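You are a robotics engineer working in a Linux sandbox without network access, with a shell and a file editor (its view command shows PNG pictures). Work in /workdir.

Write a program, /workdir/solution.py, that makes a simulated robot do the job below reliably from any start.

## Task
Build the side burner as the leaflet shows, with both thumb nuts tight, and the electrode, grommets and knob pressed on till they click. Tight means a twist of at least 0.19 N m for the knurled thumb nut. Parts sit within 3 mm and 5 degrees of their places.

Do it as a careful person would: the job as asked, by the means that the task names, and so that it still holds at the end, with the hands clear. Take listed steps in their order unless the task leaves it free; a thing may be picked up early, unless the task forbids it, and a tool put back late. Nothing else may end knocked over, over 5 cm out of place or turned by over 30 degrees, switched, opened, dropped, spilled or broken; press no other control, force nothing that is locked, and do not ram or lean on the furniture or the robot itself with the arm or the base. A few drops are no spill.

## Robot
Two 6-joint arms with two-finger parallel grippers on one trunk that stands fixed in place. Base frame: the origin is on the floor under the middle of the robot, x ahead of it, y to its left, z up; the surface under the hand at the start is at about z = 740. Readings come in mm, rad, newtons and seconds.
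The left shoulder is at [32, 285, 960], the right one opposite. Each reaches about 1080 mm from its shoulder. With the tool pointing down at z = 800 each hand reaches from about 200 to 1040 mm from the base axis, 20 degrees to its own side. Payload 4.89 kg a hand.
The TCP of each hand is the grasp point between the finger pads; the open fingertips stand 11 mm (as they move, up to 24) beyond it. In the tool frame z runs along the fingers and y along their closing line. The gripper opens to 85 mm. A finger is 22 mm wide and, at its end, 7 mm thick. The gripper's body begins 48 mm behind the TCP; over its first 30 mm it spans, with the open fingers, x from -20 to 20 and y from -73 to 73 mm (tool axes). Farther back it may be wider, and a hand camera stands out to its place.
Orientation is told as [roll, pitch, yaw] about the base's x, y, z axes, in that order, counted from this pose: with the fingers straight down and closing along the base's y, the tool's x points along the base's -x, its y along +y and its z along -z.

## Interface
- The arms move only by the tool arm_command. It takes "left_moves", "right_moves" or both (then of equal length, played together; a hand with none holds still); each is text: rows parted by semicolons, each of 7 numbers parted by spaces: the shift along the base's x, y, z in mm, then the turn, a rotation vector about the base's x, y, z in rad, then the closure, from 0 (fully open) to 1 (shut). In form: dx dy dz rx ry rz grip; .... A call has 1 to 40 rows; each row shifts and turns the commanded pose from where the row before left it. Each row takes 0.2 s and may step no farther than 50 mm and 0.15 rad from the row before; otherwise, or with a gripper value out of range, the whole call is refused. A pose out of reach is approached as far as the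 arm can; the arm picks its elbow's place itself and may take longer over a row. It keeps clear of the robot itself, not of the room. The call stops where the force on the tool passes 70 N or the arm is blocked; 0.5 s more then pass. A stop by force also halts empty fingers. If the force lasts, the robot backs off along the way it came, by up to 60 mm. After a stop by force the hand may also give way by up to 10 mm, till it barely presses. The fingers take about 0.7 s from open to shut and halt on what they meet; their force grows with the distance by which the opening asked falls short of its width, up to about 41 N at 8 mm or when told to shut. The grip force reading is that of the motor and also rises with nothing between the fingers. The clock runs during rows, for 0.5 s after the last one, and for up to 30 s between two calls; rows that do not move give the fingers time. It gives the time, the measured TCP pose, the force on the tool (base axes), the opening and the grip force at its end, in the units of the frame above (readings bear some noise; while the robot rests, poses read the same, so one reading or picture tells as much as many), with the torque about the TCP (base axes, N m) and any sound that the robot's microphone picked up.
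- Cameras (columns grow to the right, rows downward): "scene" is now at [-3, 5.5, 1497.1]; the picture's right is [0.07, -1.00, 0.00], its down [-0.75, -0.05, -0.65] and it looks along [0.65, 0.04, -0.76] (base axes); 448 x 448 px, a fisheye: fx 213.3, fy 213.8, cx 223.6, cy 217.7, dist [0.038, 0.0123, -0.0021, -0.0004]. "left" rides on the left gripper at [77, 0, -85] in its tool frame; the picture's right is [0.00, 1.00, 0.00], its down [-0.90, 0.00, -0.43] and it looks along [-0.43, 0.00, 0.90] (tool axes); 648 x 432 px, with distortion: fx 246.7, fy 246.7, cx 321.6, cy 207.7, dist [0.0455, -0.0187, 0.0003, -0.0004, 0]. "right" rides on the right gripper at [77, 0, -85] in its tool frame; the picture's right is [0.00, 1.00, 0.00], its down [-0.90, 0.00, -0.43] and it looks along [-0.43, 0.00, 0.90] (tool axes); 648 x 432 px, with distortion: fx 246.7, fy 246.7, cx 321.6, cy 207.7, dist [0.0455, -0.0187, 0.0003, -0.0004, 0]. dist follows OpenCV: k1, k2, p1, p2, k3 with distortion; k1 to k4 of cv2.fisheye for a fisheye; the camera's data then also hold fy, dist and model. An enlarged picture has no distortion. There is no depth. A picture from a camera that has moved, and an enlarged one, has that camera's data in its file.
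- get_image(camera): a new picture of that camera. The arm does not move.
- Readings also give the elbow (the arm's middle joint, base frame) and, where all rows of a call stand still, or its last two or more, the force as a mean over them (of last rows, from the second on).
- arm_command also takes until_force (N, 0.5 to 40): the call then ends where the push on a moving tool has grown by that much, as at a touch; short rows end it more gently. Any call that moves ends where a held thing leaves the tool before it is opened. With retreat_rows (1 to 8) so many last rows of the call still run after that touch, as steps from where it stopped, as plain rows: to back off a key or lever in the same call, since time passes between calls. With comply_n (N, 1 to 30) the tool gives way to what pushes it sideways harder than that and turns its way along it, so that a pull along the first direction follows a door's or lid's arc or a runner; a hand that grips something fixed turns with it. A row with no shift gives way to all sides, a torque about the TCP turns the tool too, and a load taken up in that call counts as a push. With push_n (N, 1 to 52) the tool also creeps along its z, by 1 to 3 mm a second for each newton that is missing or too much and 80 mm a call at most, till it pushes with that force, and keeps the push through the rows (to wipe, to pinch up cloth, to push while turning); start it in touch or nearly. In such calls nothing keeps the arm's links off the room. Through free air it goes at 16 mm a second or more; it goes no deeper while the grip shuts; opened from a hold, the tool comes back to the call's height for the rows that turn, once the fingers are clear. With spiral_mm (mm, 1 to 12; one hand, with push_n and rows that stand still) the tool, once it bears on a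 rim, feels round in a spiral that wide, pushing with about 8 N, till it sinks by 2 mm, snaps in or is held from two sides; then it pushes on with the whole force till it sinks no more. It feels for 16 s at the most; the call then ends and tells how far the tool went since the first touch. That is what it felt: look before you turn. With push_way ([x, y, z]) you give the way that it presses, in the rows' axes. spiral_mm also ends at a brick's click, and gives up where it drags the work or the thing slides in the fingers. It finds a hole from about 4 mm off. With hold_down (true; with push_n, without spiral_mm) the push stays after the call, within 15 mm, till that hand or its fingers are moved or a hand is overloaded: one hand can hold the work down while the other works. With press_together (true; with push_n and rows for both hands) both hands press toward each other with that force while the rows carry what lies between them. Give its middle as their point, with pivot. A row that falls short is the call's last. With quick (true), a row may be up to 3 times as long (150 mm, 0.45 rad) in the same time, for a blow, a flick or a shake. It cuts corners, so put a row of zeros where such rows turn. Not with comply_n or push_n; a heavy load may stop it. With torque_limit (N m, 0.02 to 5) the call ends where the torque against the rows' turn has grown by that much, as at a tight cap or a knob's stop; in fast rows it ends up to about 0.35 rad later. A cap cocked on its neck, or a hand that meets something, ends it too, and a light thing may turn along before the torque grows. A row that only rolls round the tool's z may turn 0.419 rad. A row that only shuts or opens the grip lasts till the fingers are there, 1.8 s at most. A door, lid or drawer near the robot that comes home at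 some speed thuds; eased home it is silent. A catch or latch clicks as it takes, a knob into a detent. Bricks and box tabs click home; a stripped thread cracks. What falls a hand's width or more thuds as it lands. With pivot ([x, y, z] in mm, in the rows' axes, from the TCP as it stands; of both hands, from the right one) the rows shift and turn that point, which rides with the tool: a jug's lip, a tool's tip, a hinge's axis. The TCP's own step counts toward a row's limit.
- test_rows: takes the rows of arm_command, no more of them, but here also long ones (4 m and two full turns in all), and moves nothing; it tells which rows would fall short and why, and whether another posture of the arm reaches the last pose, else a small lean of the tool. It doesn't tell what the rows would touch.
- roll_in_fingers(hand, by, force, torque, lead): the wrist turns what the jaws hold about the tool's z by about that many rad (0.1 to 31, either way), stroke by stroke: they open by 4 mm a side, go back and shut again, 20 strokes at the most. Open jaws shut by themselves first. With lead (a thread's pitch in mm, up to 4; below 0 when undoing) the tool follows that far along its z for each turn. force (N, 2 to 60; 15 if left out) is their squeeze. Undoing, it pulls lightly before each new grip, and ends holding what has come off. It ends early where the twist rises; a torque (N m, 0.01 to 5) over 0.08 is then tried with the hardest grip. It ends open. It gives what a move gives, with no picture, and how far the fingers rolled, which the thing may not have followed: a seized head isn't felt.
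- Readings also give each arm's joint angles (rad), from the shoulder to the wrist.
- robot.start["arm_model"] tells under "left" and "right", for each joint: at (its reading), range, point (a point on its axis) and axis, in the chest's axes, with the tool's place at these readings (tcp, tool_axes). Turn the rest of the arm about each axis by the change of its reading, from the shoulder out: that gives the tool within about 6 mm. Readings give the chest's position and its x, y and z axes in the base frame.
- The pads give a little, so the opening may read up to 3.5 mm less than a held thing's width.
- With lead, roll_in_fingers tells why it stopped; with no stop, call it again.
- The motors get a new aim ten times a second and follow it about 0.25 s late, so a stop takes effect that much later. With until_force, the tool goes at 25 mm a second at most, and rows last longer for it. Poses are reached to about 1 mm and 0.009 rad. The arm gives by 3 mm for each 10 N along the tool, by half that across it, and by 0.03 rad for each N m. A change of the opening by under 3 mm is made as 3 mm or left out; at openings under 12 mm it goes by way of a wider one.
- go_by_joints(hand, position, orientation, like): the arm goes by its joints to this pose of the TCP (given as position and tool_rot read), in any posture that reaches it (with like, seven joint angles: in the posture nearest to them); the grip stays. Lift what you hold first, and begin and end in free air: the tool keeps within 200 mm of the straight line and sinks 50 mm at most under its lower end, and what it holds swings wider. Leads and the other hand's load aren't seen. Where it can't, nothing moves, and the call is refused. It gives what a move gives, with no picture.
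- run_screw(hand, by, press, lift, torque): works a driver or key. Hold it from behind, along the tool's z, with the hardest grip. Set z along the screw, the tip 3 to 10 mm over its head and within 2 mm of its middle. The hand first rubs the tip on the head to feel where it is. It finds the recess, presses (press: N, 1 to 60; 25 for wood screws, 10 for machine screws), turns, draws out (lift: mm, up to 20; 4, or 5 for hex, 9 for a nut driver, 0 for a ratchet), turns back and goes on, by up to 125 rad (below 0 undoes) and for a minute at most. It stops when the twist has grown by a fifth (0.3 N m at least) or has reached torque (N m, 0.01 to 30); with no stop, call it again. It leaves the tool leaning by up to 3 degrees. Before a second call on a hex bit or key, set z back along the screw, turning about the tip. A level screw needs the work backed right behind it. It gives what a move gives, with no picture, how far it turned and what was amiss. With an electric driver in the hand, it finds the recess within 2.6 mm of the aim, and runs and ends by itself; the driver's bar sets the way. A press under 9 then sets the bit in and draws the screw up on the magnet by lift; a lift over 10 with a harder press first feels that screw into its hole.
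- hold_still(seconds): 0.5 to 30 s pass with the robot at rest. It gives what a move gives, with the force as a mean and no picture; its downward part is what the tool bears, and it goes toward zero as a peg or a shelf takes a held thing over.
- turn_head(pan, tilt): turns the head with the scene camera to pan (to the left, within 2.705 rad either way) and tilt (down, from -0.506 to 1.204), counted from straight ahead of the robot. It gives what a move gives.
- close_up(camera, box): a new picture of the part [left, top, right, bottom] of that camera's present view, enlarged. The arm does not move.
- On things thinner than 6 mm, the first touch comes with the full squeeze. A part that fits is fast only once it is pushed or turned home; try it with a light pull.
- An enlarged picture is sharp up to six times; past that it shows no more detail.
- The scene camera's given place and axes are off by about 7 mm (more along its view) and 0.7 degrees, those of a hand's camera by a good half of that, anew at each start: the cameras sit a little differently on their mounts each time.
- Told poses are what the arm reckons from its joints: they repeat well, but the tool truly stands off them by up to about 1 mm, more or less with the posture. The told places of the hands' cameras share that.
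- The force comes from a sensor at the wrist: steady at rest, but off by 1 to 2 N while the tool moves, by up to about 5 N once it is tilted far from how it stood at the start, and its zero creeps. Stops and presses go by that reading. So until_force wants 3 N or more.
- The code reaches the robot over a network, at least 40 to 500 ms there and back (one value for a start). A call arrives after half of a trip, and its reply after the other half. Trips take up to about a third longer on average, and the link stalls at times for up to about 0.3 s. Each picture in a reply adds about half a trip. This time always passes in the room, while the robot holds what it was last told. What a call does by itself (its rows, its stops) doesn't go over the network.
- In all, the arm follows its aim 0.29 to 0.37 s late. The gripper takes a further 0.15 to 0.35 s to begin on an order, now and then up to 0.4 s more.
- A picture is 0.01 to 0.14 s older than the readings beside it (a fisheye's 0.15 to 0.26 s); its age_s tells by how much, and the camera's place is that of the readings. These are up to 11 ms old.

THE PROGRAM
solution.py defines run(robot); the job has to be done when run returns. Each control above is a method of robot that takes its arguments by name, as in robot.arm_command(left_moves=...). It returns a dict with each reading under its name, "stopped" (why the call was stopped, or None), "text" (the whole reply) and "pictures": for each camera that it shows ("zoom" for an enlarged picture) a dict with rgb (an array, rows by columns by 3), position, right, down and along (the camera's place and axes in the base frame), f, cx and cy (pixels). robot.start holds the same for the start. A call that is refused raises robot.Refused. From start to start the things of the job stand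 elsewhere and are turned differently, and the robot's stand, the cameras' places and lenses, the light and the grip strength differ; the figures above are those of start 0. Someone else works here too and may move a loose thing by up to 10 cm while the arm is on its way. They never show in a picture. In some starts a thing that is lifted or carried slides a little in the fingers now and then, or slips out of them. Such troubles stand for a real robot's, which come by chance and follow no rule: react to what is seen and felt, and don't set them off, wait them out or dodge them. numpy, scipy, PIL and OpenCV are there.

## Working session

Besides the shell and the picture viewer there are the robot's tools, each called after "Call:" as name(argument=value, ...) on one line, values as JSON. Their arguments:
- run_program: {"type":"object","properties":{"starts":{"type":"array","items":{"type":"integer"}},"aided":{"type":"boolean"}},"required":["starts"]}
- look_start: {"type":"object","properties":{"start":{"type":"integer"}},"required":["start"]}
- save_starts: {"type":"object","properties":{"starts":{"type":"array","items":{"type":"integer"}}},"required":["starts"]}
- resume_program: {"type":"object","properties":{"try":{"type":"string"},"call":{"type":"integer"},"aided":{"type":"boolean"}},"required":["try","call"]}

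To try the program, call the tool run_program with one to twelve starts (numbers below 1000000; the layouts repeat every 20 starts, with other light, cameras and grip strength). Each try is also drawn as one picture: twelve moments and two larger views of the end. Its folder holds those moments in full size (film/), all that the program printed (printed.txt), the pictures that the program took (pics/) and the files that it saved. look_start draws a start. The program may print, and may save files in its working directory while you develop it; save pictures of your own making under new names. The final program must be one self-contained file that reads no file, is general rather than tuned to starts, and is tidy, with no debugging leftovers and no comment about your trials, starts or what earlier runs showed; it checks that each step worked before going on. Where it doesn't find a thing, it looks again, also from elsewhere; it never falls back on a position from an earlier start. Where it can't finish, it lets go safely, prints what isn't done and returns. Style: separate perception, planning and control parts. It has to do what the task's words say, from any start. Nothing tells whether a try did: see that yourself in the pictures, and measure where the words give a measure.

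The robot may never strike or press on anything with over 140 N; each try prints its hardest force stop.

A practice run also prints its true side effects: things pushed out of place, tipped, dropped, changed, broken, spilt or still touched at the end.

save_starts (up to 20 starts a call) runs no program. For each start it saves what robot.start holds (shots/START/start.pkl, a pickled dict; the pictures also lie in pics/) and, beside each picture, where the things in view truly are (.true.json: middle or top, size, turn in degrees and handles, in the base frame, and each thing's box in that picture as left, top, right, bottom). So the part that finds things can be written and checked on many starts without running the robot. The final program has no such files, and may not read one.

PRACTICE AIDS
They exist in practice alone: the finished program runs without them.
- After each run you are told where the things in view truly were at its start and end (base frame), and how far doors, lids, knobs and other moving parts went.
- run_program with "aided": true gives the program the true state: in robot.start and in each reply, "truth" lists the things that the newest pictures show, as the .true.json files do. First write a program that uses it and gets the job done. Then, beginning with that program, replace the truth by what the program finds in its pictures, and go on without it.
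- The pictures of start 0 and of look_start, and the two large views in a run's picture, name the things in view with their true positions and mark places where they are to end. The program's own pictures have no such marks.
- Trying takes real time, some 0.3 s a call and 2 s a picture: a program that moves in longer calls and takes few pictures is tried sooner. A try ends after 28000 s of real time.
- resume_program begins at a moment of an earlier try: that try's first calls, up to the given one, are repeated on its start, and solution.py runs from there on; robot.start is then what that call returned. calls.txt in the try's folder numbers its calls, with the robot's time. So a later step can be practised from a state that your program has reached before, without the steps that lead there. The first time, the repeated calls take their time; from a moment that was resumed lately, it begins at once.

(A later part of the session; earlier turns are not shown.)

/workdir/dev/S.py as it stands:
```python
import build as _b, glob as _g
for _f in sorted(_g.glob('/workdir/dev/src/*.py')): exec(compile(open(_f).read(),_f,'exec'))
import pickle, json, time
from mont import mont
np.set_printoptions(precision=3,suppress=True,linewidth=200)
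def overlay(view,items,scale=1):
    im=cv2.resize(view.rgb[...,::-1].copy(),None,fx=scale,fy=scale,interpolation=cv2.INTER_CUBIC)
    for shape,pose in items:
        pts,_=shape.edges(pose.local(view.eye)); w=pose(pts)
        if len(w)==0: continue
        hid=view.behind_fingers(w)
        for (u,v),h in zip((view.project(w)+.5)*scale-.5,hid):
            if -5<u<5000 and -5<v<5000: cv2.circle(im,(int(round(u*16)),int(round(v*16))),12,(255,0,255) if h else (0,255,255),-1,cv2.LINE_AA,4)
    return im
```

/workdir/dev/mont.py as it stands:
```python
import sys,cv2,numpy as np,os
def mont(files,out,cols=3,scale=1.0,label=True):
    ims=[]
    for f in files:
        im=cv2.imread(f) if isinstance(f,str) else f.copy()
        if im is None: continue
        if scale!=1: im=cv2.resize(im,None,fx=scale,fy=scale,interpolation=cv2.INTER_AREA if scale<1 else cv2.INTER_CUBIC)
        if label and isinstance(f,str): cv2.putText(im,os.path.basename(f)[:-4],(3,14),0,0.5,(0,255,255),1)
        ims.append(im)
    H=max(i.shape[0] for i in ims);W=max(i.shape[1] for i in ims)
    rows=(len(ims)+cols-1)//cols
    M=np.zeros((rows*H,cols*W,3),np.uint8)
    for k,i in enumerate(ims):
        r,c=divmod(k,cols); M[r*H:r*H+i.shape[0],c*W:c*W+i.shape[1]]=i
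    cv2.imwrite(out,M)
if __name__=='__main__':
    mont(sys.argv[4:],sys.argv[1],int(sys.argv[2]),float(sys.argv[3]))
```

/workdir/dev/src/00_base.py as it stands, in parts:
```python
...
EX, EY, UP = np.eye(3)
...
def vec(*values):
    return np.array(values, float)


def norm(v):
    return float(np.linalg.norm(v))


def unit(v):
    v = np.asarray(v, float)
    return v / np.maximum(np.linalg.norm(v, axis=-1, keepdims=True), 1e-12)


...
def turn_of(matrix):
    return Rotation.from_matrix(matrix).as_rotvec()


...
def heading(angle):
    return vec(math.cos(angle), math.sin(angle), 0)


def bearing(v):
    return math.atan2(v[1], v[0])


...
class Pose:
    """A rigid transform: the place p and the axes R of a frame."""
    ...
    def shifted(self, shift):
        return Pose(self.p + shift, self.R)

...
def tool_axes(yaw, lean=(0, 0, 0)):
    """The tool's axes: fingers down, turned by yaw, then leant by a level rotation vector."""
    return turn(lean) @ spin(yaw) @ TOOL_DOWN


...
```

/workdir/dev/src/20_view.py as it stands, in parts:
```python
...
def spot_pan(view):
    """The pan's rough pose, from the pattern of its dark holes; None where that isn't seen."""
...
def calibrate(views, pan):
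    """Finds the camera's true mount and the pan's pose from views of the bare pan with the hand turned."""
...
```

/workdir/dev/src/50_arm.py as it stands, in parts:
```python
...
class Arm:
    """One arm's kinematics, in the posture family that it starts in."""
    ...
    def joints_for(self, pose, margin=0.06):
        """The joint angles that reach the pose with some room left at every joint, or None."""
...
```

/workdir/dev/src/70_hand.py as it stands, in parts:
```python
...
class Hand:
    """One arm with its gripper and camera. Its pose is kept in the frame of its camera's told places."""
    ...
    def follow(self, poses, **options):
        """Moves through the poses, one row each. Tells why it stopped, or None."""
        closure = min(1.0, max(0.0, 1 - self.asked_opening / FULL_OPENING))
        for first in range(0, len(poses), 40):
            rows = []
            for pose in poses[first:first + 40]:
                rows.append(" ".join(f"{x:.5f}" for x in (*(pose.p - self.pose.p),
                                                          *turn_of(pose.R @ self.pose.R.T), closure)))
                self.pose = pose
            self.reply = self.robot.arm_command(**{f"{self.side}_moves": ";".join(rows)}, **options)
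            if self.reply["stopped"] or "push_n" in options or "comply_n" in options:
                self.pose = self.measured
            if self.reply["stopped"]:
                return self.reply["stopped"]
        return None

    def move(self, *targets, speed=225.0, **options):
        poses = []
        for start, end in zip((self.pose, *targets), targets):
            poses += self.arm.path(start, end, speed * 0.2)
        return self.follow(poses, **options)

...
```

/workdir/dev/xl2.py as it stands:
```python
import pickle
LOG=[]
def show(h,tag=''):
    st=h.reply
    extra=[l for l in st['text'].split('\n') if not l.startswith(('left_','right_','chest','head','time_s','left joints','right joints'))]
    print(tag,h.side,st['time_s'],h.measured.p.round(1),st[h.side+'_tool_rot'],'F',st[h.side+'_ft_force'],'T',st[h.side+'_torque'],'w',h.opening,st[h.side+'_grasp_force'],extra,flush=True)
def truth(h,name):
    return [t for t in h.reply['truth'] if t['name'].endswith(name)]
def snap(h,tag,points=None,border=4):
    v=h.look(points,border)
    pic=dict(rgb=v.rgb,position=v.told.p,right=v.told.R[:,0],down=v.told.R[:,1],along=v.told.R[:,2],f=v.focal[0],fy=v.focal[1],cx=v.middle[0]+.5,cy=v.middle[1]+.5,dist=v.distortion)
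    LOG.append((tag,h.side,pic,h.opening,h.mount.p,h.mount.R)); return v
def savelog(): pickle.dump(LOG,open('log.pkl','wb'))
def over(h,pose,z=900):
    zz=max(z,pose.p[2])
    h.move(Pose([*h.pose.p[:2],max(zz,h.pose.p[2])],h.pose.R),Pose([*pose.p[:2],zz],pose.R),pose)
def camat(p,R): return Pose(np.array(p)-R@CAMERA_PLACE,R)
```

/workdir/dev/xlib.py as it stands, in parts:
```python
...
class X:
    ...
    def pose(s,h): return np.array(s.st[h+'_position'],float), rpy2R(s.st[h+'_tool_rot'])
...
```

```bash
cd /workdir; cut -c1-600 runs/010_start0/printed.txt; ls runs/010_start0 runs/010_start0/film runs/010_start0/pics
```

```text
track [ 0.37 -0.11 -0.26] [ 0.  -0.6  1.3]
track [ 0.24 -0.21 -0.47] [ 3.5  2.1 -3. ]
track [ 0.02 -0.79  0.23] [-0.9  0.7 -0.5]
track [-0.05 -0.28 -0.54] [-2.5 -0.6 -1.4]
track [ 0.64 -0.33 -0.14] [-1.   3.3  1. ]
track [ 0.02 -0.19 -0.82] [ 2.8 -3.6  2.4]
mount [-1.82374669 -0.98195113  1.32604151] [-0.00116538  0.00246451  0.00093673] [708.36653483 107.79632056 788.44390374] 1.5877051715613704 0.5802531492204263
track [-0.    0.38 -0.73] [ 0.6 -0.9 -2.1]
track [-0.11  0.26  0.86] [4.4 3.9 4.8]
track [-0.29 -1.11  0.21] [ 0.1  2.2 -3.2]
track [0.14 1.74 0.07] [ 2.  -2.6  1.5]
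track [ 1.03 -0.29 -0.22] [ 0.1 -5.3  1.8]
track [ 0.03 -1.06 -0.92] [-0.4 -3.7 -2.8]
mount [-3.28813032 -2.08855978 -5.54570494] [ 5.22836018e-03 -4.81499393e-03  3.03247078e-05] [709.2857588  109.339391   788.29819944] 1.5853057642549373 0.5910804712721912
base [670.51071289 350.56495001 740.        ] 1.1315277916287436 0.5393412963843369
grip left 83.0 [669.7 351.1 765.9] [0.0, 0.0, 1.133] F [-0.3, -0.2, 0.8] T [0.13, -0.07, -0.01] w 54.0 40.2 []
inhand [ 0.22137506  0.3347654  -1.93611678] [-0.00303681 -0.00366019 -0.00467357] 0.7322321224844871
down left 89.7 [703.8 144.7 875.8] [0.0, 0.033, 1.522] F [-0.3, 0.2, -0.7] T [-0.02, -0.05, -0.02] w 54.0 40.7 ["stopped in row 5 (left hand): the force on the tool changed by as much as was asked (hand on the other arm); the commanded pose now lies on the row's line, as far along as the tool got"]
[708.36653483 107.79632056 814.8105704 ]
placed [-0.27954487 -0.27889858  1.01324785] [-0.02364845 -0.06149353  0.01077955] 0.09144300464625317
nut [553.79013333 151.20110589 740.        ] 0.7439316189160523
grip left 102.3 [554.5 151.4 767. ] [0.0, 0.002, 0.002] F [0.6, -0.2, 0.1] T [0.04, 0.09, 0.0] w 24.8 40.9 []
inhand [ 0.43501417  1.02958381 -1.69272708] [0.03292224 0.14246494 0.00089558] 0.612381161653452
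down left 108.4 [708.4 169.2 839.4] [-0.003, -0.005, -0.007] F [0.4, -1.3, 2.0] T [0.02, -0.01, 0.0] w 24.4 40.5 ["stopped in row 4 (left hand): the force on the tool changed by as much as was asked; the commanded pose now lies on the row's line, as far along as the tool got"]
[707.31823641 169.78745759 827.54390374]
roll left 129.1 [706.  170.2 835.7] [-0.001, 0.004, 0.346] F [0.2, 0.0, 0.1] T [0.02, 0.04, -0.01] w 0.0 32.7 ['fingers rolled: 2.793', 'strokes: 2', 'stopped: the grip shut on nothing']
roll left 132.0 [705.9 170.  835.8] [-0.001, 0.004, 0.348] F [0.1, -0.1, 0.4] T [0.0, 0.03, -0.01] w 0.0 33.1 ['fingers rolled: 0.0', 'strokes: 0', 'stopped: the jaws are shut, and hold nothing']
roll left 134.9 [705.8 170.1 835.9] [-0.001, 0.004, 0.346] F [0.1, 0.0, 0.0] T [-0.01, 0.02, -0.02] w 0.0 32.7 ['fingers rolled: 0.0', 'strokes: 0', 'stopped: the jaws are shut, and hold nothing']
[]
nut [ 744. -374.  740.] 0.0
grip right 149.2 [ 744.2 -374.2  767.7] [0.002, 0.004, 0.0] F [-0.7, -0.2, 0.3] T [0.05, -0.09, 0.02] w 24.4 41.0 []
inhand [ 2.1502233   0.23716603 -4.08579352] [ 0.02727932  0.0431838  -0.00064569] 0.66024222434991
down right 156.8 [711.5  47.  827.4] [0.002, 0.004, 0.0] F [-0.2, -0.6, 0.4] T [0.09, 0.01, 0.02] w 24.4 40.7 ["stopped in row 6 (right hand): the force on the tool changed by as much as was asked; the commanded pose now lies on the row's line, as far along as the tool got"]
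[711.68531236  47.34591713 827.39819944]
spiral right 161.4 [711.3  47.  827.3] [0.004, -0.007, -0.007] F [0.1, 0.1, 0.7] T [0.11, 0.02, -0.01] w 23.9 41.5 ['the right tool went since the first touch: [-0.2, 0.0, -0.1]', 'stopped in row 2 (right hand): it sank and bears again, or is held from two sides; the commanded pose is now the measured one']
roll right 227.3 [710.5  46.7 825.5] [0.002, 0.0, -2.101] F [0.3, -0.6, -0.1] T [0.08, 0.03, 0.01] w 36.3 0.1 ['fingers rolled: 17.802', 'strokes: 7']
roll right 291.5 [710.8  47.  824. ] [-0.007, -0.012, -2.101] F [0.5, -0.8, -0.5] T [0.12, 0.06, 0.0] w 36.3 0.0 ['fingers rolled: 15.708', 'strokes: 6']
roll right 329.0 [710.6  47.3 823.1] [0.002, 0.012, 0.906] F [-0.6, -0.9, 0.1] T [0.13, -0.11, 0.02] w 36.3 0.1 ['fingers rolled: 3.979', 'strokes: 4', 'stopped: the twist at the wrist rose to the torque asked for']
[{'name': 'knurled thumb nut', 'centre': [710.0, 47.0, 801.0], 'size': [25.0, 25.0, 15.0], 'yaw': -166.0, 'tilt': 0, 'foot_top_z': [794.0, 809.0]}]
runs/010_start0:
calls.txt
film
film.png
log.pkl
pics
printed.txt
solution.py

runs/010_start0/film:
00_0s.png
01_14s.png
02_27s.png
03_46s.png
04_59s.png
05_72s.png
06_86s.png
07_98s.png
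08_129s.png
09_155s.png
10_292s.png
11_332s.png

runs/010_start0/pics:
000_left.json
000_left.png
000_right.json
000_right.png
000_scene.json
000_scene.png
002_left.json
002_left.png
005_left.json
005_left.png
008_left.json
008_left.png
011_left.json
011_left.png
014_left.json
014_left.png
017_left.json
017_left.png
021_right.json
021_right.png
024_right.json
024_right.png
027_right.json
027_right.png
030_right.json
030_right.png
033_right.json
033_right.png
036_right.json
036_right.png
040_zoom.json
040_zoom.png
045_zoom.json
045_zoom.png
051_zoom.json
051_zoom.png
054_zoom.json
054_zoom.png
059_zoom.json
059_zoom.png
064_zoom.json
064_zoom.png
066_zoom.json
066_zoom.png
068_zoom.json
068_zoom.png
071_zoom.json
071_zoom.png
074_zoom.json
074_zoom.png
079_zoom.json
079_zoom.png
086_zoom.json
086_zoom.png
089_zoom.json
089_zoom.png
092_zoom.json
092_zoom.png
094_zoom.json
094_zoom.png
```

View /workdir/runs/010_start0/film.png

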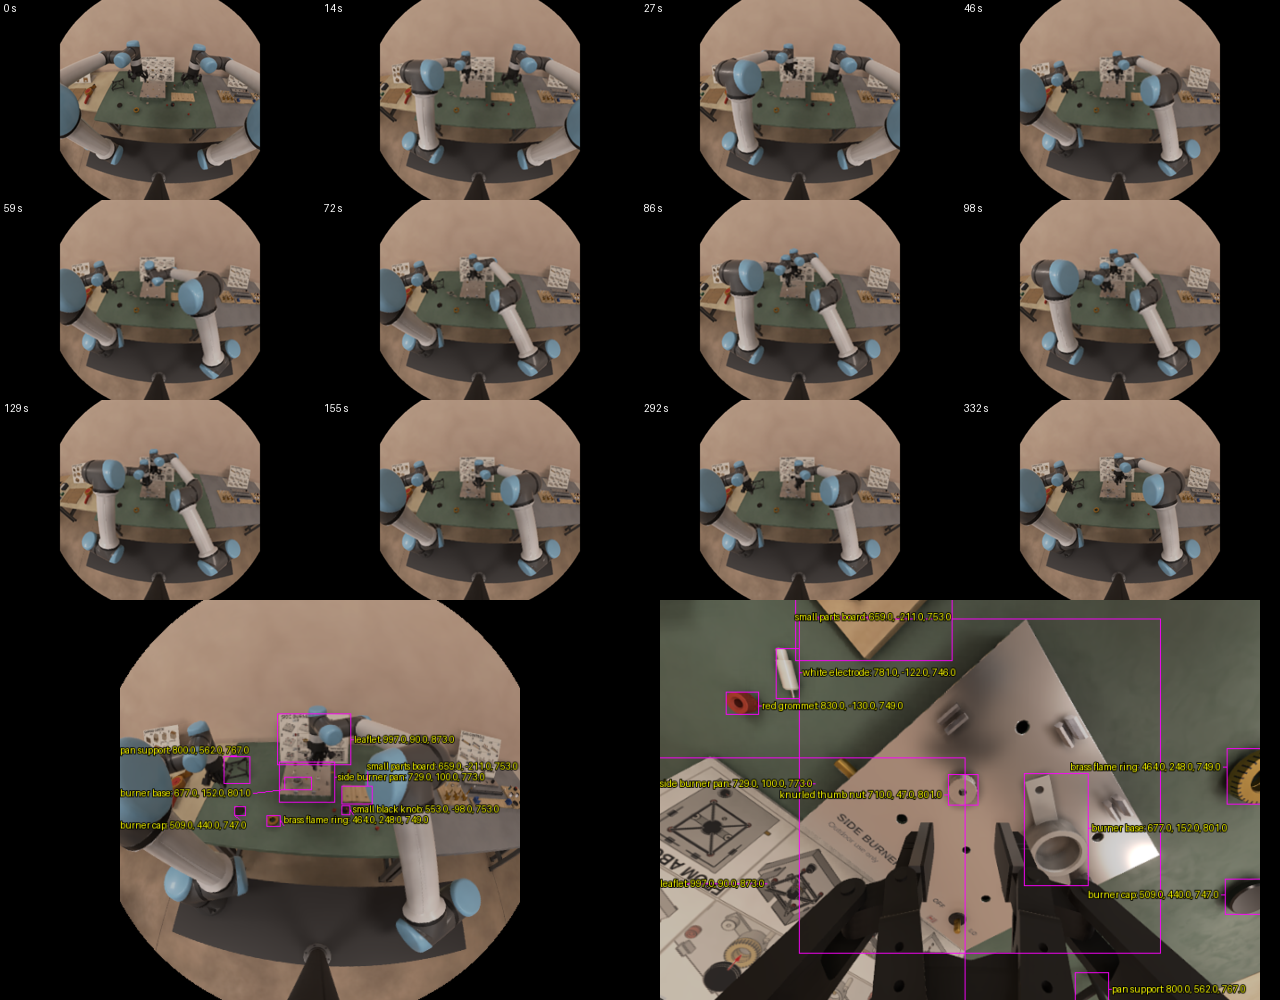

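```bash
cd /workdir/dev; cat build.py; cat > e7.py <<'EOF'
def run(robot):
    print(robot.start.keys())
    st=dict(robot.start)
    import pickle
    s0=pickle.load(open('/workdir/shots/0/start.pkl','rb'))
    print(robot.start['text'])
    pics=dict(s0['pictures'])
    for side in ('left','right'):
        pics[side]=robot.get_image(camera=side)['pictures'][side]
    st['pictures']=pics
    for k in s0:
        if k not in st: st[k]=s0[k]
    robot.start=st
    R=Hand(robot,'right')
    print(R.pose.p)
    real=robot.arm_command
    def spy(**k):
        print(k); r=real(**k); print(r['text']); return r
    robot.arm_command=spy
    over(R,Pose([500,-400,950],tool_axes(0)))
    show(R,'park')
EOF
python build.py xl2.py e7.py
```

```text
import glob,sys
def source(extra=()):
    return ''.join(open(f).read() for f in sorted(glob.glob('/workdir/dev/src/*.py')))+''.join('\n'+open(f).read() for f in extra)
if __name__=='__main__':
    open('/workdir/solution.py','w').write(source(sys.argv[1:]).rstrip('\n')+'\n')
```

Call:
resume_program(try="010_start0", call=25, aided=true)

```text
start 0: the program ran to its end; ended at 75 s after 3 calls; force stops 0; side effects: none; picture: runs/011_start0/film.png
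truly, at the start (base frame, mm): side burner pan middle [729.0, 100.0, 773.0], turned 91.0 degrees; burner base middle [671.0, 352.0, 751.0], turned -115.0 degrees; brass flame ring middle [464.0, 248.0, 749.0], turned 9.0 degrees; burner cap middle [509.0, 440.0, 747.0], turned -65.0 degrees; pan support middle [800.0, 562.0, 767.0], turned 111.0 degrees; wind guard middle [815.0, -229.0, 767.0], turned -151.0 degrees; wind guard middle [916.0, -402.0, 767.0], turned -30.0 degrees; red grommet middle [541.0, -43.0, 749.0], turned -69.0 degrees; red grommet middle [830.0, -130.0, 749.0], turned -153.0 degrees; red grommet middle [448.0, -247.0, 749.0], turned 149.0 degrees; red grommet middle [560.0, -283.0, 749.0], turned 176.0 degrees; white electrode middle [781.0, -122.0, 746.0], turned -129.0 degrees; small black knob middle [553.0, -98.0, 753.0], turned 29.0 degrees; knurled thumb nut middle [554.0, 152.0, 747.0], turned -54.0 degrees; knurled thumb nut middle [744.0, -374.0, 747.0], turned -167.0 degrees; small parts board middle [659.0, -211.0, 753.0], turned -90.0 degrees
truly, at the end (base frame, mm): side burner pan middle [729.0, 100.0, 773.0], turned 91.0 degrees; burner base middle [671.0, 352.0, 751.0], turned -115.0 degrees; brass flame ring middle [464.0, 248.0, 749.0], turned 9.0 degrees; burner cap middle [509.0, 440.0, 747.0], turned -65.0 degrees; pan support middle [800.0, 562.0, 767.0], turned 111.0 degrees; wind guard middle [815.0, -229.0, 767.0], turned -151.0 degrees; red grommet middle [830.0, -130.0, 749.0], turned -153.0 degrees; white electrode middle [781.0, -122.0, 746.0], turned -129.0 degrees; knurled thumb nut middle [554.0, 152.0, 747.0], turned -54.0 degrees; leaflet middle [997.0, 90.0, 873.0], turned -87.0 degrees; small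 parts board middle [659.0, -211.0, 753.0], turned -90.0 degrees
', 'taken', 'truth', 'pictures', 'arm_model'])
taken
[804.5123043  107.94589565 844.58491574]
{'right_moves': '0.00000 0.00000 17.56918 -0.00000 -0.00000 -0.00000 0.00000;0.00000 0.00000 35.13836 0.00000 0.00000 0.00000 0.00000;0.00000 0.00000 35.13836 0.00000 0.00000 0.00000 0.00000;0.00000 0.00000 17.56918 0.00000 0.00000 0.00000 0.00000;-10.87544 -18.14092 0.00000 0.00002 0.00013 0.00010 0.00000;-21.75088 -36.28185 0.00000 0.00004 0.00026 0.00019 0.00000;-21.75088 -36.28185 0.00000 0.00004 0.00026 0.00019 0.00000;-21.75088 -36.28185 0.00000 0.00004 0.00026 0.00019 0.00000;-21.75088 -36.28185 0.00000 0.00004 0.00026 0.00019 0.00000;-21.75088 -36.28185 0.00000 0.00004 0.00026 0.00019 0.00000;-21.75088 -36.28185 0.00000 0.00004 0.00026 0.00019 0.00000;-21.75088 -36.28185 0.00000 0.00004 0.00026 0.00019 0.00000;-21.75088 -36.28185 0.00000 0.00004 0.00026 0.00019 0.00000;-21.75088 -36.28185 0.00000 0.00004 0.00026 0.00019 0.00000;-21.75088 -36.28185 0.00000 0.00004 0.00026 0.00019 0.00000;-21.75088 -36.28185 0.00000 0.00004 0.00026 0.00019 0.00000;-21.75088 -36.28185 0.00000 0.00004 0.00026 0.00019 0.00000;-21.75088 -36.28185 0.00000 0.00004 0.00026 0.00019 0.00000;-10.87544 -18.14092 0.00000 0.00002 0.00013 0.00010 0.00000;0.00000 0.00000 0.00000 0.00000 0.00000 0.00000 0.00000'}
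time_s: 74.6
left_position: [500.5, 450.9, 950.0]
left_tool_rot: [0.0, 0.002, 0.0]
left_ft_force: [0.3, -0.5, 0.0]
left_torque: [0.08, 0.05, -0.02]
left_gripper_width: 85.3
left_grasp_force: 0.0
left_joint angles: [-0.379, -0.049, 0.0, 2.131, 2.082, 1.573, -0.377]
left_elbow: [43.8, 406.0, 1384.9]
right_position: [802.0, 106.8, 897.7]
right_tool_rot: [0.005, -0.011, -0.003]
right_ft_force: [0.0, -0.3, -0.5]
right_torque: [0.05, 0.0, -0.01]
right_gripper_width: 85.3
right_grasp_force: 0.1
right_joint angles: [0.469, 1.333, 0.0, 0.035, 1.381, 1.571, 0.473]
right_elbow: [425.0, -227.0, 1060.2]
right hand out of reach, approached as far as the arm can: row 3 (row 3: joint 3 at its end (1 is at the shoulder); short by 36.0 mm and 0.0 rad)
right joints allow a turn about the tool's z of: [2.443, -3.491]
chest position: [0.0, 0.0, 960.1]
chest axes: [[1.0, 0.0, 0.0], [0.0, 1.0, 0.0], [0.0, 0.0, 1.0]]
head pan, tilt: [0.066, 0.857]
park right 74.6 [802.8 107.2 897.5] [0.005, -0.011, -0.003] F [0.0, -0.3, -0.5] T [0.05, 0.0, -0.01] w 85.3 0.1 ['right hand out of reach, approached as far as the arm can: row 3 (row 3: joint 3 at its end (1 is at the shoulder); short by 36.0 mm and 0.0 rad)']
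```

```bash
cd /workdir/dev; cat > t2.py <<'EOF'
from S import *
import glob
s=pickle.load(open('../shots/0/start.pkl','rb'))
chest=Pose(s['chest position'],np.array(s['chest axes']).T)
A={k:Arm(s['arm_model'][k],chest) for k in('left','right')}
print(s['arm_model']['left'])
a=A['right']
for z in (765,800,830,860,900,950,1000):
    out=[]
    for lean in (0,0.2,0.4,0.6):
        r=500
        while a.joints_for(Pose([32+r,-285,z],tool_axes(0,-EY*lean))) is not None: r+=5
        out.append(r)
    print(z,out)
for k in range(20):
    st=pickle.load(open(f'../shots/{k}/start.pkl','rb'))
    T={}
    for f in glob.glob(f'../shots/{k}/pics/*.true.json'):
        d=json.load(open(f))
        for t in (d if isinstance(d,list) else d.get('things',d)):
            T[(t['name'],tuple(t['centre']))]=t
    pan=[t for t in T.values() if t['name'].endswith('pan')][0]
    lf=[t for t in T.values() if 'leaflet' in t['name']]
    print(k,st['chest position'],pan['centre'],pan['yaw'],[(t['centre'],t['yaw'],t['size']) for t in lf])
EOF
python t2.py
```

```text
{'at': [0.20665, 0.05969, 0.0, 1.73364, 1.79333, 1.57062, 0.20735], 'range': [[-2.96706, 2.96706], [-1.65806, 1.95477], [0.0, 0.0], [0.03491, 2.86234], [-1.15192, 4.76475], [-2.96706, 2.96706], [-3.05433, 3.05433]], 'point': [[60.0, 420.0, 0.0], [31.7, 284.9, 0.0], [31.7, 284.9, 0.0], [83.4, 408.0, 424.2], [457.6, 329.5, 337.7], [431.5, 205.2, 337.7], [529.4, 184.7, 237.8]], 'axis': [[0.0, 0.0, -1.0], [0.2051, 0.9787, 0.0], [0.0, 0.0, 0.0], [0.2051, 0.9787, 0.0], [-0.2051, -0.9787, 0.0], [0.9787, -0.2051, 0.0], [0.0, 0.0001, 1.0]], 'slides': [False, False, False, False, False, False, False], 'tcp': [529.4, 184.7, 95.7], 'tool_axes': [[-1.0, -0.0007, 0.0], [-0.0007, 1.0, -0.0001], [0.0, -0.0001, -1.0]]}
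765 [940, 990, 1030, 1060]
800 [940, 985, 1030, 1060]
830 [935, 985, 1025, 1060]
860 [930, 980, 1025, 1060]
900 [920, 970, 1020, 1055]
950 [910, 960, 1010, 1050]
1000 [890, 945, 995, 1040]
0 [0.0, 0.0, 960.1] [729.0, 100.0, 773.0] 91.0 []
1 [-0.1, 0.0, 959.9] [650.0, -52.0, 773.0] -96.0 []
2 [-0.1, -0.1, 960.0] [696.0, 101.0, 773.0] -92.0 []
3 [-0.1, 0.1, 960.2] [656.0, 95.0, 773.0] -104.0 []
4 [-0.1, -0.2, 960.1] [728.0, 28.0, 773.0] -91.0 []
5 [-0.0, 0.2, 959.8] [787.0, 50.0, 773.0] -86.0 []
6 [0.0, -0.1, 960.0] [645.0, -51.0, 773.0] 86.0 []
7 [0.0, -0.1, 960.2] [636.0, 61.0, 773.0] -93.0 []
8 [-0.2, -0.0, 960.0] [696.0, 98.0, 773.0] -90.0 []
9 [-0.0, 0.1, 960.0] [570.0, -13.0, 773.0] -2.0 []
10 [0.1, 0.0, 960.0] [780.0, 42.0, 773.0] -89.0 []
11 [-0.1, 0.0, 960.1] [690.0, 38.0, 773.0] -91.0 []
12 [-0.1, 0.1, 959.9] [727.0, 42.0, 773.0] -91.0 []
13 [-0.0, -0.1, 960.1] [642.0, -108.0, 773.0] -2.0 []
14 [0.0, 0.0, 960.1] [708.0, 45.0, 773.0] 87.0 []
15 [-0.1, 0.1, 959.9] [727.0, -18.0, 773.0] 95.0 []
16 [0.1, -0.1, 960.1] [653.0, 100.0, 773.0] 174.0 []
17 [-0.0, 0.0, 959.8] [653.0, -96.0, 773.0] -92.0 []
18 [0.2, -0.1, 960.1] [677.0, -46.0, 773.0] -179.0 []
19 [-0.1, -0.0, 959.9] [785.0, 47.0, 773.0] -87.0 []
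```

```bash
cd /workdir/dev; python - <<'EOF'
import re
s=open('src/70_hand.py').read()
s=s.replace('''            if self.reply["stopped"] or "push_n" in options or "comply_n" in options:
                self.pose = self.measured
            if self.reply["stopped"]:
                return self.reply["stopped"]
''','''            stop = self.reply["stopped"] or ("out of reach" if "out of reach" in self.reply["text"] else None)
            if stop or "push_n" in options or "comply_n" in options:
                self.pose = self.measured
            if stop:
                return stop
''')
open('src/70_hand.py','w').write(s)
EOF
cat > e8.py <<'EOF'
TRUTH={}
def snap2(h,tag,points=None,border=4):
    real=h.robot
    class Spy:
        def get_image(self,**k): self.r=real.get_image(**k); return self.r
        def close_up(self,**k): self.r=real.close_up(**k); return self.r
    h.robot=Spy(); v=snap(h,tag,points,border)
    note(h.robot.r); h.robot=real
    return v
def note(r):
    for t in r.get('truth',[]): TRUTH[(t['name'],round(t['centre'][0]/3),round(t['centre'][1]/3))]=t
def reachable(h,pose):
    hub=h.arm.points[0]
    for pull in range(0,200,10):
        p=pose.shifted(unit((hub-pose.p)*(1,1,0))*pull)
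        if h.arm.joints_for(p) is not None: return p
def go(h,*ps):
    r=h.move(*ps)
    if r: print('STOP',r,h.reply['text'])
def run(robot):
    L,R=Hand(robot,'left'),Hand(robot,'right')
    note(robot.start)
    pan=spot_pan(L.first_view) or spot_pan(R.first_view)
    go(R,Pose([430,-520,1000],tool_axes(0)))
    for h,s in ((L,1),(R,-1)):
        mid=pan(vec(0,-20,0)); head=bearing(mid-h.arm.points[0]); views=[]
        for yaw,back,up in [(-2.1,50,260),(-2.1,10,160),(0,10,160),(0,50,260),(2.1,50,260),(2.1,10,160)]:
            yaw+=head
            go(h,reachable(h,camat(mid-heading(yaw)*back+UP*up,tool_axes(yaw)))); views.append(snap2(h,'cal'))
        h.mount,p2,sup=calibrate(views,pan); print('mount',h.mount.p.round(2),turn_of(h.mount.R).round(4),p2.p.round(2),p2.yaw,sup)
        for x,y,pitch in [(400,190,0),(590,190,0),(680,190,0.45),(760,450,0.2),(590,450,0),(400,450,0)]:
            go(h,reachable(h,camat(vec(x,s*y,1010),tool_axes(0,-EY*pitch)))); snap2(h,'survey')
        go(h,Pose([430,s*520,1000],tool_axes(0)))
    for h,s in ((L,1),(R,-1)):
        todo=[t for t in TRUTH.values() if any(k in t['name'] for k in ('grommet','nut','knob','electrode','guard','base','ring','cap','support')) and (t['centre'][1]>60)==(s>0) and abs(t['centre'][1])<680]
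        while todo:
            t=min(todo,key=lambda t:norm(vec(*t['centre'])-h.pose.p)); todo.remove(t)
            c=vec(*t['centre']); r=max(t['size'])/2
            yaw=bearing(c-h.arm.points[0])
            h.asked_opening=85
            p=reachable(h,Pose([c[0],c[1],865 if r<60 else 900],tool_axes(yaw)))
            go(h,Pose([min(h.pose.p[0],700),h.pose.p[1],h.pose.p[2]],h.pose.R),Pose([min(p.p[0],700),*p.p[1:]],p.R),p) if max(p.p[0],h.pose.p[0])>780 else go(h,p)
            snap2(h,t['name']+'@%d,%d'%tuple(c[:2]),c+np.array(list(itertools.product((-r,r),(-r,r),(-8,8)))),8)
        go(h,Pose([min(h.pose.p[0],700),h.pose.p[1],900],h.pose.R),Pose([430,s*520,1000],tool_axes(0)))
    savelog(); pickle.dump(list(TRUTH.values()),open('truth.pkl','wb'))
    print([(t['centre'],t['yaw'],t['size']) for t in TRUTH.values() if 'leaflet' in t['name']])
EOF
python build.py xl2.py e8.py
```

```text
(no output)
```

Call:
run_program(starts=[4,5,9,11,13,17], aided=true)

```text
start 4: the program ran to its end; ended at 117 s after 81 calls; force stops 0; side effects: none; picture: runs/012_start4/film.png
truly, at the start (base frame, mm): side burner pan middle [728.0, 28.0, 773.0], turned -91.0 degrees; burner base middle [494.0, 339.0, 751.0], turned 59.0 degrees; brass flame ring middle [692.0, 513.0, 749.0], turned -89.0 degrees; burner cap middle [879.0, 441.0, 747.0], turned 115.0 degrees; pan support middle [685.0, 289.0, 767.0], turned -93.0 degrees; wind guard middle [789.0, -198.0, 767.0], turned -172.0 degrees; wind guard middle [820.0, -354.0, 767.0], turned -179.0 degrees; red grommet middle [518.0, -267.0, 749.0], turned 146.0 degrees; red grommet middle [500.0, 45.0, 749.0], turned -113.0 degrees; red grommet middle [992.0, -270.0, 749.0], turned 150.0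 degrees; red grommet middle [936.0, -283.0, 749.0], turned -87.0 degrees; white electrode middle [729.0, -312.0, 746.0], turned -114.0 degrees; small black knob middle [620.0, -373.0, 767.0], turned 149.0 degrees; knurled thumb nut middle [900.0, -222.0, 747.0], turned 108.0 degrees; knurled thumb nut middle [537.0, -10.0, 747.0], turned -145.0 degrees; small parts board middle [637.0, -257.0, 753.0], turned -92.0 degrees
truly, at the end (base frame, mm): side burner pan middle [728.0, 28.0, 773.0], turned -91.0 degrees; burner base middle [494.0, 339.0, 751.0], turned 59.0 degrees; brass flame ring middle [692.0, 513.0, 749.0], turned -89.0 degrees; burner cap middle [879.0, 441.0, 747.0], turned 115.0 degrees; pan support middle [685.0, 289.0, 767.0], turned -93.0 degrees; wind guard middle [789.0, -198.0, 767.0], turned -172.0 degrees; wind guard middle [820.0, -354.0, 767.0], turned -179.0 degrees; red grommet middle [518.0, -267.0, 749.0], turned 146.0 degrees; red grommet middle [500.0, 45.0, 749.0], turned -113.0 degrees; red grommet middle [992.0, -270.0, 749.0], turned 150.0 degrees; small black knob middle [620.0, -373.0, 767.0], turned 149.0 degrees; knurled thumb nut middle [537.0, -10.0, 747.0], turned -145.0 degrees; gas valve middle [666.0, -764.0, 793.0], turned -94.0 degrees; small parts board middle [637.0, -257.0, 753.0], turned -92.0 degrees; gas valve middle [666.0, -828.0, 793.0], turned -90.0 degrees
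mount [-9.04  1.77  0.62] [-0.0014 -0.0065  0.0121] [748.69  16.35 790.03] -1.5958316882031498 0.5116345328148774
mount [-2.99 -4.16  6.36] [ 0.0036 -0.0002 -0.0102] [749.37  18.04 789.85] -1.5825507794747329 0.5245832650546215
[([1003.0, 34.0, 873.0], -92.0, [420.0, 193.0, 265.0])]

start 5: the program ran to its end; ended at 135 s after 81 calls; force stops 0; side effects: none; picture: runs/012_start5/film.png
truly, at the start (base frame, mm): side burner pan middle [787.0, 50.0, 773.0], turned -86.0 degrees; burner base middle [589.0, 530.0, 751.0], turned 126.0 degrees; brass flame ring middle [541.0, 134.0, 749.0], turned 22.0 degrees; burner cap middle [572.0, 381.0, 747.0], turned 136.0 degrees; pan support middle [782.0, 329.0, 767.0], turned -90.0 degrees; wind guard middle [850.0, -195.0, 767.0], turned -90.0 degrees; wind guard middle [856.0, -321.0, 767.0], turned -98.0 degrees; red grommet middle [632.0, -429.0, 749.0], turned 12.0 degrees; red grommet middle [782.0, -245.0, 749.0], turned -92.0 degrees; red grommet middle [512.0, -9.0, 749.0], turned 16.0 degrees; red grommet middle [987.0, -344.0, 749.0], turned 117.0 degrees; small black knob middle [960.0, -266.0, 753.0], turned 95.0 degrees; knurled thumb nut middle [960.0, -202.0, 747.0], turned 168.0 degrees; knurled thumb nut middle [634.0, -255.0, 747.0], turned -28.0 degrees; small parts board middle [709.0, -261.0, 753.0], turned -90.0 degrees
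truly, at the end (base frame, mm): side burner pan middle [787.0, 50.0, 773.0], turned -86.0 degrees; burner base middle [589.0, 530.0, 751.0], turned 126.0 degrees; brass flame ring middle [541.0, 134.0, 749.0], turned 22.0 degrees; burner cap middle [572.0, 381.0, 747.0], turned 136.0 degrees; pan support middle [782.0, 329.0, 767.0], turned -90.0 degrees; wind guard middle [850.0, -195.0, 767.0], turned -90.0 degrees; wind guard middle [856.0, -321.0, 767.0], turned -98.0 degrees; red grommet middle [632.0, -429.0, 749.0], turned 12.0 degrees; red grommet middle [512.0, -9.0, 749.0], turned 16.0 degrees; white electrode middle [777.0, -431.0, 746.0], turned 73.0 degrees; small black knob middle [960.0, -266.0, 753.0], turned 95.0 degrees; knurled thumb nut middle [634.0, -255.0, 747.0], turned -28.0 degrees
mount [ 1.75 -1.78  5.42] [-0.0074 -0.0021 -0.0044] [806.57  42.17 790.04] -1.5006090025851972 0.6470056934399534
mount [-2.55  3.27 -0.57] [ 0.0055 -0.0065 -0.0002] [807.01  41.22 789.99] -1.507313609365719 0.538379668841926
[([1072.0, 45.0, 873.0], -90.0, [420.0, 193.0, 265.0])]

start 9: the program ran to its end; ended at 115 s after 81 calls; force stops 0; side effects: none; picture: runs/012_start9/film.png
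truly, at the start (base frame, mm): side burner pan middle [570.0, -13.0, 773.0], turned -2.0 degrees; burner base middle [676.0, 228.0, 751.0], turned 0.0 degrees; brass flame ring middle [522.0, 297.0, 749.0], turned -128.0 degrees; burner cap middle [445.0, 190.0, 747.0], turned -122.0 degrees; pan support middle [738.0, 381.0, 767.0], turned -77.0 degrees; wind guard middle [749.0, -293.0, 767.0], turned -85.0 degrees; wind guard middle [749.0, -449.0, 767.0], turned -11.0 degrees; red grommet middle [501.0, -396.0, 749.0], turned 43.0 degrees; red grommet middle [405.0, -203.0, 749.0], turned 13.0 degrees; red grommet middle [838.0, -362.0, 749.0], turned 65.0 degrees; red grommet middle [509.0, -300.0, 749.0], turned 17.0 degrees; white electrode middle [726.0, -197.0, 746.0], turned -169.0 degrees; small black knob middle [587.0, -193.0, 753.0], turned -179.0 degrees; knurled thumb nut middle [653.0, -214.0, 752.0], turned 13.0 degrees; knurled thumb nut middle [603.0, -517.0, 747.0], turned 38.0 degrees; small parts board middle [609.0, -361.0, 753.0], turned -90.0 degrees
truly, at the end (base frame, mm): side burner pan middle [570.0, -13.0, 773.0], turned -2.0 degrees; burner base middle [676.0, 228.0, 751.0], turned 0.0 degrees; brass flame ring middle [522.0, 297.0, 749.0], turned -128.0 degrees; burner cap middle [445.0, 190.0, 747.0], turned -122.0 degrees; pan support middle [738.0, 381.0, 767.0], turned -77.0 degrees; wind guard middle [749.0, -293.0, 767.0], turned -85.0 degrees; wind guard middle [749.0, -449.0, 767.0], turned -11.0 degrees; red grommet middle [501.0, -396.0, 749.0], turned 43.0 degrees; red grommet middle [405.0, -203.0, 749.0], turned 13.0 degrees; red grommet middle [838.0, -362.0, 749.0], turned 65.0 degrees; red grommet middle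 [509.0, -300.0, 749.0], turned 17.0 degrees; white electrode middle [726.0, -197.0, 746.0], turned -169.0 degrees; small black knob middle [587.0, -193.0, 753.0], turned -179.0 degrees; knurled thumb nut middle [653.0, -214.0, 752.0], turned 13.0 degrees; knurled thumb nut middle [603.0, -517.0, 747.0], turned 38.0 degrees; small parts board middle [609.0, -361.0, 753.0], turned -90.0 degrees
mount [1.34 0.92 3.89] [ 0.0003 -0.0031 -0.0055] [579.76   7.92 790.01] -0.024224717262277373 0.6026374817419792
mount [ 2.66 -1.04 -4.37] [0.0046 0.0068 0.0034] [579.51   6.25 789.97] -0.025202159066230252 0.4559180756739784
[([929.0, -20.0, 873.0], -93.0, [420.0, 193.0, 265.0])]

start 11: the program ran to its end; ended at 142 s after 81 calls; force stops 0; side effects: none; picture: runs/012_start11/film.png
truly, at the start (base frame, mm): side burner pan middle [690.0, 38.0, 773.0], turned -91.0 degrees; burner base middle [572.0, 271.0, 751.0], turned -48.0 degrees; brass flame ring middle [566.0, 404.0, 749.0], turned -71.0 degrees; burner cap middle [716.0, 522.0, 747.0], turned 141.0 degrees; pan support middle [747.0, 361.0, 767.0], turned 178.0 degrees; wind guard middle [467.0, 130.0, 767.0], turned 179.0 degrees; wind guard middle [920.0, -314.0, 767.0], turned 1.0 degrees; red grommet middle [478.0, -312.0, 749.0], turned 125.0 degrees; red grommet middle [805.0, -296.0, 749.0], turned 93.0 degrees; red grommet middle [847.0, -223.0, 749.0], turned 139.0 degrees; red grommet middle [482.0, -379.0, 749.0], turned 94.0 degrees; white electrode middle [682.0, -452.0, 746.0], turned 154.0 degrees; small black knob middle [539.0, -274.0, 761.0], turned -178.0 degrees; knurled thumb nut middle [773.0, -338.0, 747.0], turned -27.0 degrees; knurled thumb nut middle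 [538.0, -139.0, 747.0], turned 28.0 degrees; small parts board middle [609.0, -261.0, 753.0], turned -90.0 degrees
truly, at the end (base frame, mm): side burner pan middle [690.0, 38.0, 773.0], turned -91.0 degrees; burner base middle [572.0, 271.0, 751.0], turned -48.0 degrees; brass flame ring middle [566.0, 404.0, 749.0], turned -71.0 degrees; burner cap middle [716.0, 522.0, 747.0], turned 141.0 degrees; pan support middle [747.0, 361.0, 767.0], turned 178.0 degrees; wind guard middle [467.0, 130.0, 767.0], turned 179.0 degrees; wind guard middle [920.0, -314.0, 767.0], turned 1.0 degrees; red grommet middle [478.0, -312.0, 749.0], turned 125.0 degrees; red grommet middle [805.0, -296.0, 749.0], turned 93.0 degrees; red grommet middle [482.0, -379.0, 749.0], turned 94.0 degrees; white electrode middle [682.0, -452.0, 746.0], turned 154.0 degrees; small black knob middle [539.0, -274.0, 761.0], turned -178.0 degrees; knurled thumb nut middle [773.0, -338.0, 747.0], turned -27.0 degrees; knurled thumb nut middle [538.0, -139.0, 747.0], turned 28.0 degrees; gas valve middle [616.0, -764.0, 793.0], turned -94.0 degrees; small parts board middle [609.0, -261.0, 753.0], turned -90.0 degrees
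mount [-0.08 -3.24 -7.66] [ 0.0026 -0.     -0.0153] [710.46  27.1  789.92] -1.5769857145315087 0.45153500042476435
mount [-0.08  2.67  0.79] [ 0.0084  0.0006 -0.0118] [710.75  28.7  789.92] -1.5703898768731432 0.4197672771132465
[([943.0, 59.0, 873.0], -89.0, [420.0, 193.0, 265.0])]

start 13: the program ran to its end; ended at 129 s after 81 calls; force stops 0; side effects: none; picture: runs/012_start13/film.png
truly, at the start (base frame, mm): side burner pan middle [642.0, -108.0, 773.0], turned -2.0 degrees; burner base middle [476.0, 118.0, 751.0], turned -24.0 degrees; brass flame ring middle [574.0, 275.0, 749.0], turned 17.0 degrees; burner cap middle [868.0, 331.0, 747.0], turned -145.0 degrees; pan support middle [723.0, 134.0, 767.0], turned -100.0 degrees; wind guard middle [811.0, -332.0, 767.0], turned -86.0 degrees; wind guard middle [870.0, -501.0, 767.0], turned -163.0 degrees; red grommet middle [719.0, -270.0, 749.0], turned 86.0 degrees; red grommet middle [480.0, -328.0, 749.0], turned 178.0 degrees; red grommet middle [620.0, -618.0, 749.0], turned 97.0 degrees; red grommet middle [573.0, -384.0, 749.0], turned 1.0 degrees; white electrode middle [778.0, -612.0, 746.0], turned 71.0 degrees; small black knob middle [595.0, -549.0, 761.0], turned 159.0 degrees; knurled thumb nut middle [656.0, -522.0, 761.0], turned 108.0 degrees; knurled thumb nut middle [725.0, -333.0, 752.0], turned 159.0 degrees; small parts board middle [659.0, -411.0, 753.0], turned -90.0 degrees
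truly, at the end (base frame, mm): side burner pan middle [642.0, -108.0, 773.0], turned -2.0 degrees; burner base middle [476.0, 118.0, 751.0], turned -24.0 degrees; brass flame ring middle [574.0, 275.0, 749.0], turned 17.0 degrees; burner cap middle [868.0, 331.0, 747.0], turned -145.0 degrees; pan support middle [723.0, 134.0, 767.0], turned -100.0 degrees; wind guard middle [811.0, -332.0, 767.0], turned -86.0 degrees; wind guard middle [870.0, -501.0, 767.0], turned -163.0 degrees; red grommet middle [480.0, -328.0, 749.0], turned 178.0 degrees; red grommet middle [620.0, -618.0, 749.0], turned 97.0 degrees; red grommet middle [573.0, -384.0, 749.0], turned 1.0 degrees; white electrode middle [778.0, -612.0, 746.0], turned 71.0 degrees; small black knob middle [595.0, -549.0, 761.0], turned 159.0 degrees; knurled thumb nut middle [656.0, -522.0, 761.0], turned 108.0 degrees; knurled thumb nut middle [725.0, -333.0, 752.0], turned 159.0 degrees; small parts board middle [659.0, -411.0, 753.0], turned -90.0 degrees; red tape gun middle [623.0, 740.0, 769.0], turned 10.0 degrees
mount [-1.48  1.39  3.72] [-0.0006  0.0028 -0.008 ] [652.01 -86.4  790.03] -0.02961425050105475 0.60628467921722
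mount [-0.09  5.27 -5.33] [ 0.0028 -0.0077 -0.003 ] [652.1  -88.82 790.11] -0.040768106134088974 0.5501730213099908
[([966.0, -37.0, 873.0], -78.0, [420.0, 193.0, 265.0])]

start 17: the program ran to its end; ended at 135 s after 81 calls; force stops 0; side effects: none; picture: runs/012_start17/film.png
truly, at the start (base frame, mm): side burner pan middle [653.0, -96.0, 773.0], turned -92.0 degrees; burner base middle [415.0, 91.0, 751.0], turned 150.0 degrees; brass flame ring middle [435.0, 331.0, 749.0], turned 131.0 degrees; burner cap middle [740.0, 306.0, 747.0], turned 143.0 degrees; pan support middle [714.0, 141.0, 767.0], turned -90.0 degrees; wind guard middle [710.0, -309.0, 767.0], turned 1.0 degrees; wind guard middle [776.0, -487.0, 767.0], turned 138.0 degrees; red grommet middle [410.0, -350.0, 749.0], turned -152.0 degrees; red grommet middle [464.0, -261.0, 749.0], turned -92.0 degrees; red grommet middle [486.0, -178.0, 749.0], turned -24.0 degrees; red grommet middle [462.0, -336.0, 749.0], turned 37.0 degrees; white electrode middle [387.0, -462.0, 746.0], turned 96.0 degrees; small black knob middle [555.0, -451.0, 767.0], turned -76.0 degrees; knurled thumb nut middle [620.0, -273.0, 752.0], turned -7.0 degrees; knurled thumb nut middle [500.0, -425.0, 747.0], turned 59.0 degrees; small parts board middle [569.0, -410.0, 753.0], turned -94.0 degrees
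truly, at the end (base frame, mm): side burner pan middle [653.0, -96.0, 773.0], turned -92.0 degrees; burner base middle [415.0, 91.0, 751.0], turned 150.0 degrees; brass flame ring middle [435.0, 331.0, 749.0], turned 131.0 degrees; burner cap middle [740.0, 306.0, 747.0], turned 143.0 degrees; pan support middle [714.0, 141.0, 767.0], turned -90.0 degrees; wind guard middle [710.0, -309.0, 767.0], turned 1.0 degrees; wind guard middle [776.0, -487.0, 767.0], turned 138.0 degrees; red grommet middle [410.0, -350.0, 749.0], turned -152.0 degrees; red grommet middle [464.0, -261.0, 749.0], turned -92.0 degrees; red grommet middle [486.0, -178.0, 749.0], turned -24.0 degrees; red grommet middle [462.0, -336.0, 749.0], turned 37.0 degrees; white electrode middle [387.0, -462.0, 746.0], turned 96.0 degrees; small black knob middle [555.0, -451.0, 767.0], turned -76.0 degrees; knurled thumb nut middle [620.0, -273.0, 752.0], turned -7.0 degrees; knurled thumb nut middle [500.0, -425.0, 747.0], turned 59.0 degrees; small parts board middle [569.0, -410.0, 753.0], turned -94.0 degrees
mount [ 0.49  0.31 -3.45] [ 0.0044  0.0065 -0.0012] [ 673.1  -107.28  790.09] -1.6001315687121145 0.5538637878862533
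mount [ 1.03 -6.9  -1.75] [-0.0033 -0.0014  0.0019] [ 673.2  -105.43  790.15] -1.5984819584656886 0.5452042837924305
[([905.0, -142.0, 873.0], -91.0, [420.0, 193.0, 265.0])]
```

```bash
ls /workdir/runs
```

```text
002_start0
003_start0
004_start0
005_start13
006_start0
007_start0
008_start0
009_start0
010_start0
011_start0
012_start11
012_start13
012_start17
012_start4
012_start5
012_start9
```

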